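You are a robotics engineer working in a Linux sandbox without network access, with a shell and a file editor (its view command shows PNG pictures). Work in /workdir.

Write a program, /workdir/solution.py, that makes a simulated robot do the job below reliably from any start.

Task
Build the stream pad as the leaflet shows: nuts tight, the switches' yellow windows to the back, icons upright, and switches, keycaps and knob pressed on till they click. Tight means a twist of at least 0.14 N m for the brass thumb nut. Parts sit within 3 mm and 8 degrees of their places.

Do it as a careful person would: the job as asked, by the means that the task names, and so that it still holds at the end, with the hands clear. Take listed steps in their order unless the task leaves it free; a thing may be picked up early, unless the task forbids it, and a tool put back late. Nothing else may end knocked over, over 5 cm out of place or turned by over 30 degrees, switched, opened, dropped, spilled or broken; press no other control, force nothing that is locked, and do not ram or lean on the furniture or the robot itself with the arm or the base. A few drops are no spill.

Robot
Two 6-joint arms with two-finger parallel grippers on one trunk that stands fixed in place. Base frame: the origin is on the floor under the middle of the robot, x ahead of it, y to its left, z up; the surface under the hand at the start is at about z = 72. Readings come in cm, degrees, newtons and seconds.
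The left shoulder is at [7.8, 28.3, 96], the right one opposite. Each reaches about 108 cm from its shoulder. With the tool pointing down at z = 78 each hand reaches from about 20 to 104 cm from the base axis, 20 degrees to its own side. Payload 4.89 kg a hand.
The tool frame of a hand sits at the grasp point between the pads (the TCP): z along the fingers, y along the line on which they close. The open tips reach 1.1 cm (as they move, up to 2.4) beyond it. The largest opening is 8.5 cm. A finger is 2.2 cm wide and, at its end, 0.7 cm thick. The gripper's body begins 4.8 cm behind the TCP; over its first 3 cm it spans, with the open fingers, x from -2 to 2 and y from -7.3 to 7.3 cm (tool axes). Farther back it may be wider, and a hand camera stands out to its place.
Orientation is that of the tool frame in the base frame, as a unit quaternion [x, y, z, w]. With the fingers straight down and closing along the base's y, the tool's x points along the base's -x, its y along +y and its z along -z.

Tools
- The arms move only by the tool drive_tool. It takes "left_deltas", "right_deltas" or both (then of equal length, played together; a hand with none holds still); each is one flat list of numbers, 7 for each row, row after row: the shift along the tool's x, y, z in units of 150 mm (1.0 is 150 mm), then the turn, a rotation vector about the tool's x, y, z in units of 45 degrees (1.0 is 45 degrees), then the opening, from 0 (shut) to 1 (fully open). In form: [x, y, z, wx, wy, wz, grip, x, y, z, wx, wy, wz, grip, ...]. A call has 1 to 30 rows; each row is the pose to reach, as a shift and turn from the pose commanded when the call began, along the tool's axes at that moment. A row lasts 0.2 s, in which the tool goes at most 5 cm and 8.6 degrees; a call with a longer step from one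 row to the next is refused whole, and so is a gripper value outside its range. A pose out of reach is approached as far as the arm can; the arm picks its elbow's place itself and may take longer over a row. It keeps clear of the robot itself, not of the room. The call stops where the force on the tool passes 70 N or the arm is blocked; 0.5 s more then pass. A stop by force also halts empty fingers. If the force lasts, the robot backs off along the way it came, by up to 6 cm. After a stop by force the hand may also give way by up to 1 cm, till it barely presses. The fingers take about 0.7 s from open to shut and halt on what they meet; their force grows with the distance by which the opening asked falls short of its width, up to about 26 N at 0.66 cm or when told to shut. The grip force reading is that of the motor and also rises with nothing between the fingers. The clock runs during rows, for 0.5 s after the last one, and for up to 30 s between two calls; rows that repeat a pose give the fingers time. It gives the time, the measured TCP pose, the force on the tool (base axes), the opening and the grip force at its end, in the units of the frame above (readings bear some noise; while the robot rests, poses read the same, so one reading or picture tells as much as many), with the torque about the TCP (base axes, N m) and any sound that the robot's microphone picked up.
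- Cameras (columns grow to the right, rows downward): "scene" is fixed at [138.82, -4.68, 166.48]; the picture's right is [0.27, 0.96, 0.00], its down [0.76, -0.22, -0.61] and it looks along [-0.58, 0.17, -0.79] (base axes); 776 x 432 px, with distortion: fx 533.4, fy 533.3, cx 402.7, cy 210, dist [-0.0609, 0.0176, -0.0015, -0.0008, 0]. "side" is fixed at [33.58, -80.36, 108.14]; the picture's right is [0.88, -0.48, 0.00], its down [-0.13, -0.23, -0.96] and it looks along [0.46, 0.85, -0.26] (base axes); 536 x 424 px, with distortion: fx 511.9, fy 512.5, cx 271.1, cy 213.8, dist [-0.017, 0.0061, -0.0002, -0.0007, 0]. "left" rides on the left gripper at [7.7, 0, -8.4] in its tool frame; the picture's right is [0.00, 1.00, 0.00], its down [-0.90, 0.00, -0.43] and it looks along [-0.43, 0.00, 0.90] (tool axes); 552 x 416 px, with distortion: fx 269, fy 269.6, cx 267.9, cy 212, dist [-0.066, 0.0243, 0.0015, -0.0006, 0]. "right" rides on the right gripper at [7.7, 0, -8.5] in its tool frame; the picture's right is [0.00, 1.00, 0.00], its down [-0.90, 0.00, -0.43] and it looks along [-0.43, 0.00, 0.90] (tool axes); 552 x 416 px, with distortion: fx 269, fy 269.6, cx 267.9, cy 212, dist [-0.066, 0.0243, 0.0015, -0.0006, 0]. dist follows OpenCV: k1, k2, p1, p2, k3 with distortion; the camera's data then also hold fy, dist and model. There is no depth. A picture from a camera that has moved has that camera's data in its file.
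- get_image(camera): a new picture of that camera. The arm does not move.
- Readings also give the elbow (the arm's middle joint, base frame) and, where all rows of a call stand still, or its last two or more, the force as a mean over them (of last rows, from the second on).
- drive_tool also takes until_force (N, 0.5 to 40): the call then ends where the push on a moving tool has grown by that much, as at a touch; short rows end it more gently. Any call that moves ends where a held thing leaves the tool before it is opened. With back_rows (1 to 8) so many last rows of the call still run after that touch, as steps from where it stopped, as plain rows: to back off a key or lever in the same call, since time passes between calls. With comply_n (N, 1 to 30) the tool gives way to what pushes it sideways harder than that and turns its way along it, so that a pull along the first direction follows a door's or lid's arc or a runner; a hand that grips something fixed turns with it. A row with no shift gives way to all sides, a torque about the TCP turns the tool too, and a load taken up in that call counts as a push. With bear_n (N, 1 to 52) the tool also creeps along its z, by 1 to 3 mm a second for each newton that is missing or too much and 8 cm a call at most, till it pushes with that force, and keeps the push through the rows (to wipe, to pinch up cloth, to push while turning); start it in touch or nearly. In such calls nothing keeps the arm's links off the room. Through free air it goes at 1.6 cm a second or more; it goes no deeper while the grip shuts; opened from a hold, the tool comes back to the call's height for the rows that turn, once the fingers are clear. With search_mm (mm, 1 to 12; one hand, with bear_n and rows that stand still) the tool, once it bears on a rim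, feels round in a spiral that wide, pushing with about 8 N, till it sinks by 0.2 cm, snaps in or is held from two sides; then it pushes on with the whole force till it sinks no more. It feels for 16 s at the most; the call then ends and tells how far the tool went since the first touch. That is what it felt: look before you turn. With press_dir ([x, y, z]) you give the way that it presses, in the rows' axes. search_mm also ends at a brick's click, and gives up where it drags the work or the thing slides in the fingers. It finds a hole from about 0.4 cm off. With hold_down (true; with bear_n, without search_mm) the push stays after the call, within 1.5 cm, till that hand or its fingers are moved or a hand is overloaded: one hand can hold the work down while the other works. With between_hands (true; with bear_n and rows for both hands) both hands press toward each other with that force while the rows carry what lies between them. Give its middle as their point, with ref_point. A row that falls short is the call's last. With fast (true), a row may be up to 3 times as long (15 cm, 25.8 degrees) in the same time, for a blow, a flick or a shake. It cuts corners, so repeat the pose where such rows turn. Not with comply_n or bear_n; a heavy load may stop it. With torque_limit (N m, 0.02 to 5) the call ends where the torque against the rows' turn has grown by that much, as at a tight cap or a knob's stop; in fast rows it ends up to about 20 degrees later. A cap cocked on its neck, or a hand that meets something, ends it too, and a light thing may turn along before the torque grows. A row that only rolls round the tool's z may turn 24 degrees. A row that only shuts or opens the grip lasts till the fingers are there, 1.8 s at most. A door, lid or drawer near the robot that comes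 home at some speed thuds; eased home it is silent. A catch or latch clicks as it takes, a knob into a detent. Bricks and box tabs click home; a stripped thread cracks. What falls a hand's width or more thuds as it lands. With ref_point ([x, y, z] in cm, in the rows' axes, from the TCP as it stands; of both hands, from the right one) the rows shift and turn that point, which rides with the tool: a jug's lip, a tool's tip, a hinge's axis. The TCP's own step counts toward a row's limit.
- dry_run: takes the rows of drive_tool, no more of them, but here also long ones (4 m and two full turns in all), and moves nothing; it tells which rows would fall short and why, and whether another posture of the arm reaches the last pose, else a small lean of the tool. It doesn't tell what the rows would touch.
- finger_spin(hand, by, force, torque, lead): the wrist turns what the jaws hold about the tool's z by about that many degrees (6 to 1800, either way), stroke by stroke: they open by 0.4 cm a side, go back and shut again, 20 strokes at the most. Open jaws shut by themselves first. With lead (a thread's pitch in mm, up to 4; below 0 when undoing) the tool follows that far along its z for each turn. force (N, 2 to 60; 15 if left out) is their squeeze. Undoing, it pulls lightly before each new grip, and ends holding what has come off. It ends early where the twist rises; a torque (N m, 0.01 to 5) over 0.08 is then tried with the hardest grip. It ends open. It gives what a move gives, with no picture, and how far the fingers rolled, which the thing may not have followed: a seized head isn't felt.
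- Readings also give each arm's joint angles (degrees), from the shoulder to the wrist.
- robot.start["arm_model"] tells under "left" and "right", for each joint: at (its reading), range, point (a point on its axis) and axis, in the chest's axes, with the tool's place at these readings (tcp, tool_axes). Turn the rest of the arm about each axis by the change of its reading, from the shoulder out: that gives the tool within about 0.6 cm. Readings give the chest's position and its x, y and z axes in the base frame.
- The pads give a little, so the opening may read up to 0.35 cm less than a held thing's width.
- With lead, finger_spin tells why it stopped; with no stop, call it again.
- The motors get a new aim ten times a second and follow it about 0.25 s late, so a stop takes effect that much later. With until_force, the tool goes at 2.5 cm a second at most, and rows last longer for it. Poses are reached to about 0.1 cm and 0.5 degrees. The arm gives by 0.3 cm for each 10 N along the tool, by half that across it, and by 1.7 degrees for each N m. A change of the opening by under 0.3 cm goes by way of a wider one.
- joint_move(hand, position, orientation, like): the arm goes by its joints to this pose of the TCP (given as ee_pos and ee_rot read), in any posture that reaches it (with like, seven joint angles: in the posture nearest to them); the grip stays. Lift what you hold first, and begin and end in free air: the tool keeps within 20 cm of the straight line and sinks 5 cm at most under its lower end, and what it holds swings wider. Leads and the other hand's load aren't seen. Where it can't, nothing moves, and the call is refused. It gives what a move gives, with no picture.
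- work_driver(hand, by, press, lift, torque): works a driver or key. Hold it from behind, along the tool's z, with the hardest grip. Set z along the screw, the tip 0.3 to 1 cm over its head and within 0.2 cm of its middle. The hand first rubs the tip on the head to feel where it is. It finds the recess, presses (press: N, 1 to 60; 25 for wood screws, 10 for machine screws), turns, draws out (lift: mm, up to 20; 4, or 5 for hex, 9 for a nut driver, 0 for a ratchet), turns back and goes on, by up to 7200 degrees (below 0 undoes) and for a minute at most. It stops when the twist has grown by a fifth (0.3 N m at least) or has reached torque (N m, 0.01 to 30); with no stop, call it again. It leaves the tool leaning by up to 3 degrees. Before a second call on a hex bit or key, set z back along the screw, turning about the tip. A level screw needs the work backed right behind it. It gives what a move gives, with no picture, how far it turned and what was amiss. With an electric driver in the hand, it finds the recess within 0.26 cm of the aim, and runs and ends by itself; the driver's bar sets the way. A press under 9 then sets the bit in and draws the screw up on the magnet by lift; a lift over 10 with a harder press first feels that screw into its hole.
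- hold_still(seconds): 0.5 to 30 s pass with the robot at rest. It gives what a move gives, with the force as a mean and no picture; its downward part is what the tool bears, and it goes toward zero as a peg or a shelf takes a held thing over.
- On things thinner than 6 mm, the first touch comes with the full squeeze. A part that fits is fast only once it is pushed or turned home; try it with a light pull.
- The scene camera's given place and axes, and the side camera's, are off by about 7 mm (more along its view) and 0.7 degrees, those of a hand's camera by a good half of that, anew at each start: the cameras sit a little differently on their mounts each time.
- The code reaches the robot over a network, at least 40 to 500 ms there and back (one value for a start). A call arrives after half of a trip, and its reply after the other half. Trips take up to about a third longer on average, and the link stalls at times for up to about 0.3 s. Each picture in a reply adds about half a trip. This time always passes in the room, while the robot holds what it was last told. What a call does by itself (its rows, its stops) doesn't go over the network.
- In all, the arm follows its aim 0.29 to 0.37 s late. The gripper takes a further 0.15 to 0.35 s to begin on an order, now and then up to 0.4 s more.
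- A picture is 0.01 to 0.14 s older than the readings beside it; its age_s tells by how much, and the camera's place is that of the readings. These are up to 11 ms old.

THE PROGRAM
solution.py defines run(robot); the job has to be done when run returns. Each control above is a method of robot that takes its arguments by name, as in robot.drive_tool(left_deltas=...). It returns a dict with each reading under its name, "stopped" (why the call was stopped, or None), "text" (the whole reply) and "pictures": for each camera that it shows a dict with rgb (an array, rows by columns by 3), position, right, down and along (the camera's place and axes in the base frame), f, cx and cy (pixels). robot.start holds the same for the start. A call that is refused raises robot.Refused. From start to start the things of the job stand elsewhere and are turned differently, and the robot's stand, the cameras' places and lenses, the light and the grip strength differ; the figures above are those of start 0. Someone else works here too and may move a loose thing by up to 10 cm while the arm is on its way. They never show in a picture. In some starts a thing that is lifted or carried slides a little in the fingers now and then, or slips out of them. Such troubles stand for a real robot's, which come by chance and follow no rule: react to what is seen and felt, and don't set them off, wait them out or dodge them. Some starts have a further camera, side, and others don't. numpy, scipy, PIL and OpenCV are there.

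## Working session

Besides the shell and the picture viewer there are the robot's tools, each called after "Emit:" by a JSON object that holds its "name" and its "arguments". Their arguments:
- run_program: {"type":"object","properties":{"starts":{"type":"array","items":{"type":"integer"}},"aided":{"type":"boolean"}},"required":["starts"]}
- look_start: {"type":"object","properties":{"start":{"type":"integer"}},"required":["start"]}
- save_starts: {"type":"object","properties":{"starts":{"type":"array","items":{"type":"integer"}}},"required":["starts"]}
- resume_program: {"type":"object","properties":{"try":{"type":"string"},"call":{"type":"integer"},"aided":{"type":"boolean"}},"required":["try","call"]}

Start 0 reads:
t: 0.0
left_ee_pos: [70.1, 36.72, 102.47]
left_ee_rot: [0.0, 1.0, 0.0, 0.0]
left_contact_force: [-0.7, 0.3, -0.6]
left_moment: [-0.02, -0.01, 0.01]
left_grip_width: 8.51
left_finger_force: 0.1
left_joint angles: [-7.3, 20.3, 0.0, 83.2, 103.6, 90.0, -7.4]
left_elbow: [20.63, 43.25, 136.38]
right_ee_pos: [63.8, -28.51, 99.19]
right_ee_rot: [0.0, 1.0, 0.0, 0.0]
right_contact_force: [0.1, 0.6, -0.4]
right_moment: [0.0, 0.0, 0.02]
right_grip_width: 8.5
right_finger_force: 0.1
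right_joint angles: [0.1, 15.2, 0.0, 95.2, 110.4, 90.0, 0.1]
right_elbow: [17.48, -41.48, 136.87]
chest position: [-0.01, -0.0, 95.99]
chest axes: [[1.0, -0.0004, 0.0], [0.0004, 1.0, 0.0], [0.0, 0.0, 1.0]]
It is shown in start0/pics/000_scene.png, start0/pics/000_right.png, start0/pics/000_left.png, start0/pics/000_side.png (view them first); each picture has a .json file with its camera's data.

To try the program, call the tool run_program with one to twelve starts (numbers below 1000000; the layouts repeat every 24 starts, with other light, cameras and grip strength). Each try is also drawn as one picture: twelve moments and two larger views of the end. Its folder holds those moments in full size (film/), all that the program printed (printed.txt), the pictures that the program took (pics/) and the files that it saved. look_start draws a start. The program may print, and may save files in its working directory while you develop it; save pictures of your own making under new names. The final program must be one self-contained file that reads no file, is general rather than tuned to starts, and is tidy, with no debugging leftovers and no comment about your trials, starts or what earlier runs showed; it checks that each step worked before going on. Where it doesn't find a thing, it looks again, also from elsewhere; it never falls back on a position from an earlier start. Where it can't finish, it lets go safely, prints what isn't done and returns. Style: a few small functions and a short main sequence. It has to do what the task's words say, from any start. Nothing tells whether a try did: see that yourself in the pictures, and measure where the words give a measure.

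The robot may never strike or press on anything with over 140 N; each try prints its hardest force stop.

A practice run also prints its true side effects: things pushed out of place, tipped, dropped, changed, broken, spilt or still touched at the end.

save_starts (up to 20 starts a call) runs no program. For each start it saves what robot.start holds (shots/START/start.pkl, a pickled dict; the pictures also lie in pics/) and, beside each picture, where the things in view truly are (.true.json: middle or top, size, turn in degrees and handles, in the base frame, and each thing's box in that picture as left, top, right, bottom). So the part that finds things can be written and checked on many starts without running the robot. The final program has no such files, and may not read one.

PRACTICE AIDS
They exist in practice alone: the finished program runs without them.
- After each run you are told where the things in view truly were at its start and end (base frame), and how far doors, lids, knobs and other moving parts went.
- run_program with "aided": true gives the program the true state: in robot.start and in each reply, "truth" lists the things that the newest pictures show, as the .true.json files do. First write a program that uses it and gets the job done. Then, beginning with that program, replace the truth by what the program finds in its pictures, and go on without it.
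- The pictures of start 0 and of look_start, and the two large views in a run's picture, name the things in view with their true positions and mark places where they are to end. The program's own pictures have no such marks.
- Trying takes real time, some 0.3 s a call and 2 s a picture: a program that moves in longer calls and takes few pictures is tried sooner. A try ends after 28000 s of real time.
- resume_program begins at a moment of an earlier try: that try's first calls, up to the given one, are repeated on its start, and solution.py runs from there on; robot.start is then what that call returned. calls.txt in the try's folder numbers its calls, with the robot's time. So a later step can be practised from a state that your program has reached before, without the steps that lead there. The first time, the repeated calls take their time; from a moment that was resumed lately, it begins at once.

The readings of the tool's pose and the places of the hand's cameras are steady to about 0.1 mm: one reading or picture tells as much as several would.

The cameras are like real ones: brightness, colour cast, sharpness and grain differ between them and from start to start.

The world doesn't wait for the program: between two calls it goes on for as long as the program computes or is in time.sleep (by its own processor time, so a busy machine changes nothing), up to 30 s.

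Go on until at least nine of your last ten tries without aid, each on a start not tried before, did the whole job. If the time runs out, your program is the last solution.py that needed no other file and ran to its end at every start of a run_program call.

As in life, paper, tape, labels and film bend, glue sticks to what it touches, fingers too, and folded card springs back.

```bash
cd /workdir; ls -laR . | head -50; cat start0/pics/*.json; nproc; free -g; python3 -c "import sys, numpy, scipy, cv2, PIL; print(sys.version, numpy.__version__, scipy.__version__, cv2.__version__, PIL.__version__)"
```

```text
.:
total 16
drwxr-xr-x  4 agent agent 4096 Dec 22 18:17 .
drwxr-xr-x 22 root  root  4096 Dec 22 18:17 ..
drwxr-xr-x  2 agent agent 4096 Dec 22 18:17 pics
drwxr-xr-x  3 agent agent 4096 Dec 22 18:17 start0

./pics:
total 8
drwxr-xr-x 2 agent agent 4096 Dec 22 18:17 .
drwxr-xr-x 4 agent agent 4096 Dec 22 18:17 ..

./start0:
total 12
drwxr-xr-x 3 agent agent 4096 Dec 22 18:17 .
drwxr-xr-x 4 agent agent 4096 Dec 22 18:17 ..
drwxr-xr-x 2 agent agent 4096 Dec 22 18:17 pics

./start0/pics:
total 1384
drwxr-xr-x 2 agent agent   4096 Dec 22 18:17 .
drwxr-xr-x 3 agent agent   4096 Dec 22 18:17 ..
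-rw-r--r-- 1 agent agent    268 Jan  1  1970 000_left.json
-rw-r--r-- 1 agent agent 285590 Jan  1  1970 000_left.png
-rw-r--r-- 1 agent agent    270 Jan  1  1970 000_right.json
-rw-r--r-- 1 agent agent 286234 Jan  1  1970 000_right.png
-rw-r--r-- 1 agent agent    276 Jan  1  1970 000_scene.json
-rw-r--r-- 1 agent agent 478641 Jan  1  1970 000_scene.png
-rw-r--r-- 1 agent agent    273 Jan  1  1970 000_side.json
-rw-r--r-- 1 agent agent 337940 Jan  1  1970 000_side.png
{"position": [62.32, 36.7, 110.86], "right": [0.0005, 1.0, 0.0012], "down": [0.902, -0.0009, 0.4317], "along": [0.4317, 0.0009, -0.902], "f": 269.0, "cx": 267.9, "cy": 212.0, "fy": 269.6, "dist": [-0.066, 0.0243, 0.0015, -0.0006, 0], "model": "radial", "age_s": 0.035}{"position": [56.09, -28.6, 107.69], "right": [0.0003, 1.0, 0.0017], "down": [0.9022, -0.001, 0.4314], "along": [0.4314, 0.0014, -0.9022], "f": 269.0, "cx": 267.9, "cy": 212.0, "fy": 269.6, "dist": [-0.066, 0.0243, 0.0015, -0.0006, 0], "model": "radial", "age_s": 0.035}{"position": [138.82, -4.68, 166.48], "right": [0.2735, 0.9619, 0.0], "down": [0.7641, -0.2173, -0.6074], "along": [-0.5842, 0.1661, -0.7944], "f": 533.4, "cx": 402.7, "cy": 210.0, "fy": 533.3, "dist": [-0.0609, 0.0176, -0.0015, -0.0008, 0], "model": "radial", "age_s": 0.035}{"position": [33.58, -80.36, 108.14], "right": [0.8773, -0.48, 0.0], "down": [-0.1266, -0.2315, -0.9646], "along": [0.463, 0.8462, -0.2638], "f": 511.9, "cx": 271.1, "cy": 213.8, "fy": 512.5, "dist": [-0.017, 0.0061, -0.0002, -0.0007, 0], "model": "radial", "age_s": 0.036}2
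               total        used        free      shared  buff/cache   available
Mem:               3           0           3           0           0           3
Swap:              0           0           0
3.13.15 (main, Aug  5 2026, 12:25:43) [GCC 15.3.0] 2.3.5 1.16.1 4.12.0 12.3.0
```

View /workdir/start0/pics/000_scene.png

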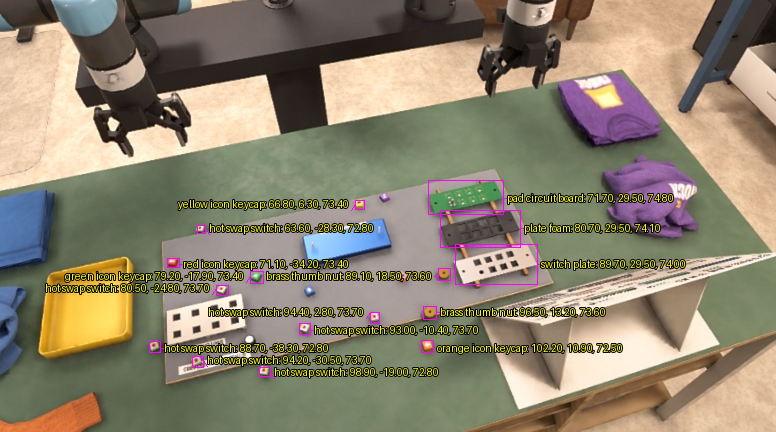

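View /workdir/start0/pics/000_right.png

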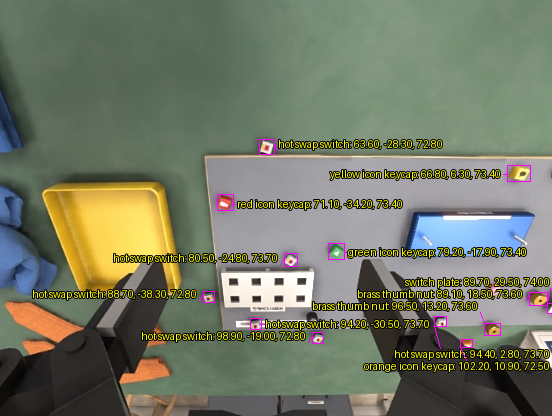

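View /workdir/start0/pics/000_left.png

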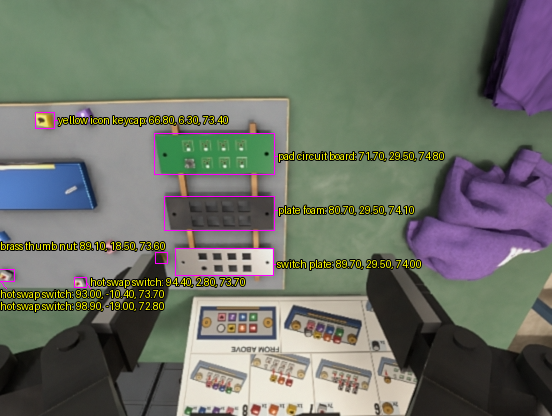

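View /workdir/start0/pics/000_side.png

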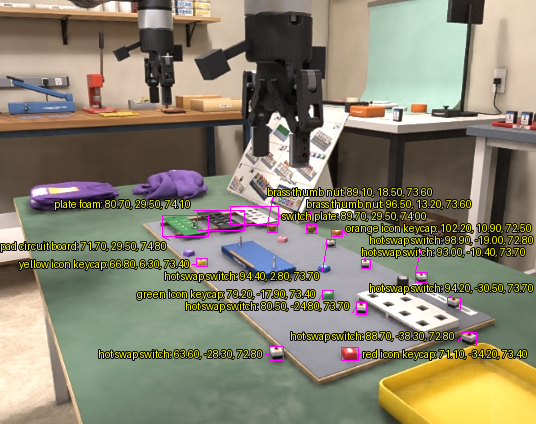

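Emit:
{"name": "save_starts", "arguments": {"starts": [0,1,2,3,4,5,6,7,8,9,10,11,12,13,14,15,16,17,18,19]}}

```text
shots/0: start.pkl, pics/000_scene.true.json, pics/000_right.true.json, pics/000_left.true.json, pics/000_side.true.json
shots/1: start.pkl, pics/000_scene.true.json, pics/000_right.true.json, pics/000_left.true.json, pics/000_side.true.json
shots/2: start.pkl, pics/000_scene.true.json, pics/000_right.true.json, pics/000_left.true.json, pics/000_side.true.json
shots/3: start.pkl, pics/000_scene.true.json, pics/000_right.true.json, pics/000_left.true.json, pics/000_side.true.json
shots/4: start.pkl, pics/000_scene.true.json, pics/000_right.true.json, pics/000_left.true.json, pics/000_side.true.json
shots/5: start.pkl, pics/000_scene.true.json, pics/000_right.true.json, pics/000_left.true.json, pics/000_side.true.json
shots/6: start.pkl, pics/000_scene.true.json, pics/000_right.true.json, pics/000_left.true.json, pics/000_side.true.json
shots/7: start.pkl, pics/000_scene.true.json, pics/000_right.true.json, pics/000_left.true.json, pics/000_side.true.json
shots/8: start.pkl, pics/000_scene.true.json, pics/000_right.true.json, pics/000_left.true.json, pics/000_side.true.json
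shots/9: start.pkl, pics/000_scene.true.json, pics/000_right.true.json, pics/000_left.true.json, pics/000_side.true.json
shots/10: start.pkl, pics/000_scene.true.json, pics/000_right.true.json, pics/000_left.true.json, pics/000_side.true.json
shots/11: start.pkl, pics/000_scene.true.json, pics/000_right.true.json, pics/000_left.true.json, pics/000_side.true.json
shots/12: start.pkl, pics/000_scene.true.json, pics/000_right.true.json, pics/000_left.true.json, pics/000_side.true.json
shots/13: start.pkl, pics/000_scene.true.json, pics/000_right.true.json, pics/000_left.true.json, pics/000_side.true.json
shots/14: start.pkl, pics/000_scene.true.json, pics/000_right.true.json, pics/000_left.true.json, pics/000_side.true.json
shots/15: start.pkl, pics/000_scene.true.json, pics/000_right.true.json, pics/000_left.true.json, pics/000_side.true.json
shots/16: start.pkl, pics/000_scene.true.json, pics/000_right.true.json, pics/000_left.true.json, pics/000_side.true.json
shots/17: start.pkl, pics/000_scene.true.json, pics/000_right.true.json, pics/000_left.true.json, pics/000_side.true.json
shots/18: start.pkl, pics/000_scene.true.json, pics/000_right.true.json, pics/000_left.true.json, pics/000_side.true.json
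shots/19: start.pkl, pics/000_scene.true.json, pics/000_right.true.json, pics/000_left.true.json, pics/000_side.true.json
```

Emit:
{"name": "save_starts", "arguments": {"starts": [20,21,22,23,24,25,26,27]}}

```text
shots/20: start.pkl, pics/000_scene.true.json, pics/000_right.true.json, pics/000_left.true.json, pics/000_side.true.json
shots/21: start.pkl, pics/000_scene.true.json, pics/000_right.true.json, pics/000_left.true.json, pics/000_side.true.json
shots/22: start.pkl, pics/000_scene.true.json, pics/000_right.true.json, pics/000_left.true.json, pics/000_side.true.json
shots/23: start.pkl, pics/000_scene.true.json, pics/000_right.true.json, pics/000_left.true.json, pics/000_side.true.json
shots/24: start.pkl, pics/000_scene.true.json, pics/000_right.true.json, pics/000_left.true.json, pics/000_side.true.json
shots/25: start.pkl, pics/000_scene.true.json, pics/000_right.true.json, pics/000_left.true.json, pics/000_side.true.json
shots/26: start.pkl, pics/000_scene.true.json, pics/000_right.true.json, pics/000_left.true.json, pics/000_side.true.json
shots/27: start.pkl, pics/000_scene.true.json, pics/000_right.true.json, pics/000_left.true.json, pics/000_side.true.json
```

```bash
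cd /workdir; ls shots/0 shots/0/pics; cat shots/0/pics/000_scene.true.json; echo; cat shots/0/pics/000_left.true.json; echo; python3 -c "
import pickle
s=pickle.load(open('shots/0/start.pkl','rb'))
for k,v in s.items():
    if k=='pictures':
        for c,p in v.items(): print(c,{a:(b if a!='rgb' else b.shape) for a,b in p.items()})
    else: print(k,repr(v))
"
```

```text
shots/0:
pics
start.pkl

shots/0/pics:
000_left.json
000_left.png
000_left.true.json
000_right.json
000_right.png
000_right.true.json
000_scene.json
000_scene.png
000_scene.true.json
000_side.json
000_side.png
000_side.true.json
{"time_s": 0.0, "things": [{"name": "pad circuit board", "centre": [71.7, 29.5, 74.8], "size": [16.0, 5.4, 1.8], "yaw": -90.0, "tilt": 0, "foot_top_z": [73.9, 75.7], "box": [428, 180, 503, 214]}, {"name": "plate foam", "centre": [80.7, 29.5, 74.1], "size": [16.0, 5.4, 0.3], "yaw": -90.0, "tilt": 0, "foot_top_z": [73.9, 74.2], "box": [440, 210, 520, 247]}, {"name": "switch plate", "centre": [89.7, 29.5, 74.0], "size": [16.0, 5.4, 0.2], "yaw": -90.0, "tilt": 0, "foot_top_z": [73.9, 74.1], "box": [455, 244, 537, 284]}, {"name": "brass thumb nut", "centre": [96.5, 13.2, 73.6], "size": [2.2, 2.2, 1.4], "yaw": 162.0, "tilt": 0, "foot_top_z": [72.9, 74.3], "box": [423, 306, 436, 319]}, {"name": "brass thumb nut", "centre": [89.1, 18.5, 73.6], "size": [2.2, 2.2, 1.4], "yaw": 162.0, "tilt": 0, "foot_top_z": [72.9, 74.3], "box": [438, 268, 450, 280]}, {"name": "hot swap switch", "centre": [88.7, -38.3, 72.8], "size": [1.6, 1.6, 1.6], "yaw": 12.0, "tilt": 0, "foot_top_z": [72.0, 73.6], "box": [149, 341, 160, 352]}, {"name": "hot swap switch", "centre": [94.2, -30.5, 73.7], "size": [1.6, 1.6, 1.6], "yaw": -167.0, "tilt": 0, "foot_top_z": [72.9, 74.5], "box": [192, 356, 203, 367]}, {"name":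 "hot swap switch", "centre": [80.5, -24.8, 73.7], "size": [1.6, 1.6, 1.6], "yaw": 144.0, "tilt": 0, "foot_top_z": [72.9, 74.5], "box": [216, 285, 228, 295]}, {"name": "hot swap switch", "centre": [93.0, -10.4, 73.7], "size": [1.6, 1.6, 1.6], "yaw": 143.0, "tilt": 0, "foot_top_z": [72.9, 74.5], "box": [299, 323, 310, 334]}, {"name": "hot swap switch", "centre": [63.6, -28.3, 72.8], "size": [1.6, 1.6, 1.6], "yaw": 163.0, "tilt": 0, "foot_top_z": [72.0, 73.6], "box": [197, 225, 205, 233]}, {"name": "hot swap switch", "centre": [94.4, 2.8, 73.7], "size": [1.6, 1.6, 1.6], "yaw": 178.0, "tilt": 0, "foot_top_z": [72.9, 74.5], "box": [370, 312, 379, 323]}, {"name": "hot swap switch", "centre": [98.9, -19.0, 72.8], "size": [1.6, 1.6, 1.6], "yaw": -23.0, "tilt": 0, "foot_top_z": [72.0, 73.6], "box": [259, 367, 270, 376]}, {"name": "red icon keycap", "centre": [71.1, -34.2, 73.4], "size": [1.8, 1.8, 1.0], "yaw": 67.0, "tilt": 0, "foot_top_z": [72.9, 73.8], "box": [167, 258, 179, 267]}, {"name": "orange icon keycap", "centre": [102.2, 10.9, 72.5], "size": [1.8, 1.8, 1.0], "yaw": 179.0, "tilt": 0, "foot_top_z": [72.0, 72.9], "box": [421, 340, 433, 352]}, {"name": "yellow icon keycap", "centre": [66.8, 6.3, 73.4], "size": [1.8, 1.8, 1.0], "yaw": 79.0, "tilt": 0, "foot_top_z": [72.9, 73.8], "box": [355, 200, 364, 209]}, {"name": "green icon keycap", "centre": [79.2, -17.9, 73.4], "size": [1.8, 1.8, 1.0], "yaw": 143.0, "tilt": 0, "foot_top_z": [72.9, 73.8], "box": [250, 271, 263, 283]}]}
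{"time_s": 0.0, "things": [{"name": "pad circuit board", "centre": [71.7, 29.5, 74.8], "size": [16.0, 5.4, 1.8], "yaw": -90.0, "tilt": 0, "foot_top_z": [73.9, 75.7], "box": [154, 133, 274, 174]}, {"name": "plate foam", "centre": [80.7, 29.5, 74.1], "size": [16.0, 5.4, 0.3], "yaw": -90.0, "tilt": 0, "foot_top_z": [73.9, 74.2], "box": [164, 196, 274, 230]}, {"name": "switch plate", "centre": [89.7, 29.5, 74.0], "size": [16.0, 5.4, 0.2], "yaw": -90.0, "tilt": 0, "foot_top_z": [73.9, 74.1], "box": [175, 248, 273, 275]}, {"name": "brass thumb nut", "centre": [96.5, 13.2, 73.6], "size": [2.2, 2.2, 1.4], "yaw": 162.0, "tilt": 0, "foot_top_z": [72.9, 74.3]}, {"name": "brass thumb nut", "centre": [89.1, 18.5, 73.6], "size": [2.2, 2.2, 1.4], "yaw": 162.0, "tilt": 0, "foot_top_z": [72.9, 74.3], "box": [155, 252, 167, 263]}, {"name": "hot swap switch", "centre": [88.7, -38.3, 72.8], "size": [1.6, 1.6, 1.6], "yaw": 12.0, "tilt": 0, "foot_top_z": [72.0, 73.6]}, {"name": "hot swap switch", "centre": [94.2, -30.5, 73.7], "size": [1.6, 1.6, 1.6], "yaw": -167.0, "tilt": 0, "foot_top_z": [72.9, 74.5]}, {"name": "hot swap switch", "centre": [80.5, -24.8, 73.7], "size": [1.6, 1.6, 1.6], "yaw": 144.0, "tilt": 0, "foot_top_z": [72.9, 74.5]}, {"name": "hot swap switch", "centre": [93.0, -10.4, 73.7], "size": [1.6, 1.6, 1.6], "yaw": 143.0, "tilt": 0, "foot_top_z": [72.9, 74.5], "box": [-1, 269, 14, 281]}, {"name": "hot swap switch", "centre": [63.6, -28.3, 72.8], "size": [1.6, 1.6, 1.6], "yaw": 163.0, "tilt": 0, "foot_top_z": [72.0, 73.6]}, {"name": "hot swap switch", "centre": [94.4, 2.8, 73.7], "size": [1.6, 1.6, 1.6], "yaw": 178.0, "tilt": 0, "foot_top_z": [72.9, 74.5], "box": [74, 277, 86, 287]}, {"name": "hot swap switch", "centre": [98.9, -19.0, 72.8], "size": [1.6, 1.6, 1.6], "yaw": -23.0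, "tilt": 0, "foot_top_z": [72.0, 73.6], "box": [-19, 291, -13, 302]}, {"name": "red icon keycap", "centre": [71.1, -34.2, 73.4], "size": [1.8, 1.8, 1.0], "yaw": 67.0, "tilt": 0, "foot_top_z": [72.9, 73.8]}, {"name": "orange icon keycap", "centre": [102.2, 10.9, 72.5], "size": [1.8, 1.8, 1.0], "yaw": 179.0, "tilt": 0, "foot_top_z": [72.0, 72.9]}, {"name": "yellow icon keycap", "centre": [66.8, 6.3, 73.4], "size": [1.8, 1.8, 1.0], "yaw": 79.0, "tilt": 0, "foot_top_z": [72.9, 73.8], "box": [35, 112, 54, 128]}, {"name": "green icon keycap", "centre": [79.2, -17.9, 73.4], "size": [1.8, 1.8, 1.0], "yaw": 143.0, "tilt": 0, "foot_top_z": [72.9, 73.8]}]}
stopped None
text 't: 0.0\nleft_ee_pos: [70.1, 36.72, 102.47]\nleft_ee_rot: [0.0, 1.0, 0.0, 0.0]\nleft_contact_force: [-0.7, 0.3, -0.6]\nleft_moment: [-0.02, -0.01, 0.01]\nleft_grip_width: 8.51\nleft_finger_force: 0.1\nleft_joint angles: [-7.3, 20.3, 0.0, 83.2, 103.6, 90.0, -7.4]\nleft_elbow: [20.63, 43.25, 136.38]\nright_ee_pos: [63.8, -28.51, 99.19]\nright_ee_rot: [0.0, 1.0, 0.0, 0.0]\nright_contact_force: [0.1, 0.6, -0.4]\nright_moment: [0.0, 0.0, 0.02]\nright_grip_width: 8.5\nright_finger_force: 0.1\nright_joint angles: [0.1, 15.2, 0.0, 95.2, 110.4, 90.0, 0.1]\nright_elbow: [17.48, -41.48, 136.87]\nchest position: [-0.01, -0.0, 95.99]\nchest axes: [[1.0, -0.0004, 0.0], [0.0004, 1.0, 0.0], [0.0, 0.0, 1.0]]'
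t 0.0
left_ee_pos [70.1, 36.72, 102.47]
left_ee_rot [0.0, 1.0, 0.0, 0.0]
left_contact_force [-0.7, 0.3, -0.6]
left_moment [-0.02, -0.01, 0.01]
left_grip_width 8.51
left_finger_force 0.1
left_joint angles [-7.3, 20.3, 0.0, 83.2, 103.6, 90.0, -7.4]
left_elbow [20.63, 43.25, 136.38]
right_ee_pos [63.8, -28.51, 99.19]
right_ee_rot [0.0, 1.0, 0.0, 0.0]
right_contact_force [0.1, 0.6, -0.4]
right_moment [0.0, 0.0, 0.02]
right_grip_width 8.5
right_finger_force 0.1
right_joint angles [0.1, 15.2, 0.0, 95.2, 110.4, 90.0, 0.1]
right_elbow [17.48, -41.48, 136.87]
chest position [-0.01, -0.0, 95.99]
chest axes [[1.0, -0.0004, 0.0], [0.0004, 1.0, 0.0], [0.0, 0.0, 1.0]]
scene {'position': array([138.82,  -4.68, 166.48]), 'right': array([0.2735, 0.9619, 0.    ]), 'down': array([ 0.7641, -0.2173, -0.6074]), 'along': array([-0.5842,  0.1661, -0.7944]), 'f': 533.4, 'cx': 402.7, 'cy': 210.0, 'fy': 533.3, 'dist': array([-0.0609,  0.0176, -0.0015, -0.0008,  0.    ]), 'model': 'radial', 'age_s': 0.035, 'rgb': (432, 776, 3)}
right {'position': array([ 56.09, -28.6 , 107.69]), 'right': array([3.0e-04, 1.0e+00, 1.7e-03]), 'down': array([ 0.9022, -0.001 ,  0.4314]), 'along': array([ 0.4314,  0.0014, -0.9022]), 'f': 269.0, 'cx': 267.9, 'cy': 212.0, 'fy': 269.6, 'dist': array([-0.066 ,  0.0243,  0.0015, -0.0006,  0.    ]), 'model': 'radial', 'age_s': 0.035, 'rgb': (416, 552, 3)}
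left {'position': array([ 62.32,  36.7 , 110.86]), 'right': array([5.0e-04, 1.0e+00, 1.2e-03]), 'down': array([ 9.020e-01, -9.000e-04,  4.317e-01]), 'along': array([ 4.317e-01,  9.000e-04, -9.020e-01]), 'f': 269.0, 'cx': 267.9, 'cy': 212.0, 'fy': 269.6, 'dist': array([-0.066 ,  0.0243,  0.0015, -0.0006,  0.    ]), 'model': 'radial', 'age_s': 0.035, 'rgb': (416, 552, 3)}
side {'position': array([ 33.58, -80.36, 108.14]), 'right': array([ 0.8773, -0.48  ,  0.    ]), 'down': array([-0.1266, -0.2315, -0.9646]), 'along': array([ 0.463 ,  0.8462, -0.2638]), 'f': 511.9, 'cx': 271.1, 'cy': 213.8, 'fy': 512.5, 'dist': array([-0.017 ,  0.0061, -0.0002, -0.0007,  0.    ]), 'model': 'radial', 'age_s': 0.036, 'rgb': (424, 536, 3)}
arm_model {'left': {'at': [-7.35, 20.34, 0.0, 83.22, 103.57, 89.98, -7.37], 'range': [[-170.0, 170.0], [-95.0, 112.0], [0.0, 0.0], [2.0, 164.0], [-66.0, 273.0], [-170.0, 170.0], [-175.0, 175.0]], 'point': [[6.0, 42.0, 0.0], [7.76, 28.31, 0.0], [7.76, 28.31, 0.0], [20.74, 43.19, 39.85], [58.53, 48.07, 30.66], [60.16, 35.47, 30.66], [70.08, 36.75, 20.66]], 'axis': [[0.0, 0.0, -1.0], [-0.1279, 0.9918, 0.0], [0.0, 0.0, 0.0], [-0.1279, 0.9918, 0.0], [0.1279, -0.9918, 0.0], [0.9918, 0.1279, 0.0002], [-0.0002, 0.0003, 1.0]], 'slides': [False, False, False, False, False, False, False], 'tcp': [70.08, 36.74, 6.45], 'tool_axes': [[-1.0, 0.0004, -0.0002], [0.0004, 1.0, -0.0003], [0.0002, -0.0003, -1.0]]}, 'right': {'at': [0.12, 15.16, 0.0, 95.22, 110.38, 90.01, 0.15], 'range': [[-170.0, 170.0], [-95.0, 112.0], [0.0, 0.0], [2.0, 164.0], [-66.0, 273.0], [-170.0, 170.0], [-175.0, 175.0]], 'point': [[6.0, -42.0, 0.0], [5.97, -28.2, 0.0], [5.97, -28.2, 0.0], [17.11, -41.28, 41.02], [53.86, -41.2, 27.38], [53.83, -28.5, 27.38], [63.83, -28.48, 17.38]], 'axis': [[0.0, 0.0, 1.0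], [-0.0021, 1.0, 0.0], [0.0, 0.0, 0.0], [-0.0021, 1.0, 0.0], [0.0021, -1.0, 0.0], [-1.0, -0.0021, -0.0001], [0.0001, -0.0001, -1.0]], 'slides': [False, False, False, False, False, False, False], 'tcp': [63.83, -28.48, 3.17], 'tool_axes': [[-1.0, 0.0004, -0.0001], [0.0004, 1.0, -0.0001], [0.0001, -0.0001, -1.0]]}}
```

```bash
cd /workdir; mkdir -p tmp; cat > tools.py <<'E'
import cv2, numpy as np, sys
def up(path, out, box=None, k=3):
    im=cv2.imread(path)
    if box: im=im[box[1]:box[3],box[0]:box[2]]
    cv2.imwrite(out, cv2.resize(im,None,fx=k,fy=k,interpolation=cv2.INTER_CUBIC))
def sheet(paths, out, cols=3, k=1, labels=None):
    ims=[cv2.imread(p) if isinstance(p,str) else p for p in paths]
    ims=[cv2.resize(i,None,fx=k,fy=k,interpolation=cv2.INTER_CUBIC if k>1 else cv2.INTER_AREA) for i in ims]
    h=max(i.shape[0] for i in ims); w=max(i.shape[1] for i in ims)
    rows=(len(ims)+cols-1)//cols
    S=np.zeros((rows*h,cols*w,3),np.uint8)
    for n,i in enumerate(ims):
        y,x=n//cols*h,n%cols*w
        S[y:y+i.shape[0],x:x+i.shape[1]]=i
        if labels: cv2.putText(S,str(labels[n]),(x+3,y+14),cv2.FONT_HERSHEY_SIMPLEX,0.5,(0,0,0),3); cv2.putText(S,str(labels[n]),(x+3,y+14),cv2.FONT_HERSHEY_SIMPLEX,0.5,(0,255,255),1)
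    cv2.imwrite(out,S)
E
python3 -c "
from tools import *
up('shots/0/pics/000_scene.png','tmp/a.png',(130,150,776,432),2.6)
up('shots/0/pics/000_left.png','tmp/b.png',(0,90,440,416),3.3)
sheet(['shots/%d/pics/000_scene.png'%i for i in range(12)],'tmp/c.png',3,0.8,list(range(12)))
sheet(['shots/%d/pics/000_scene.png'%i for i in range(12,24)],'tmp/d.png',3,0.8,list(range(12,24)))
"
```

```text
(no output)
```

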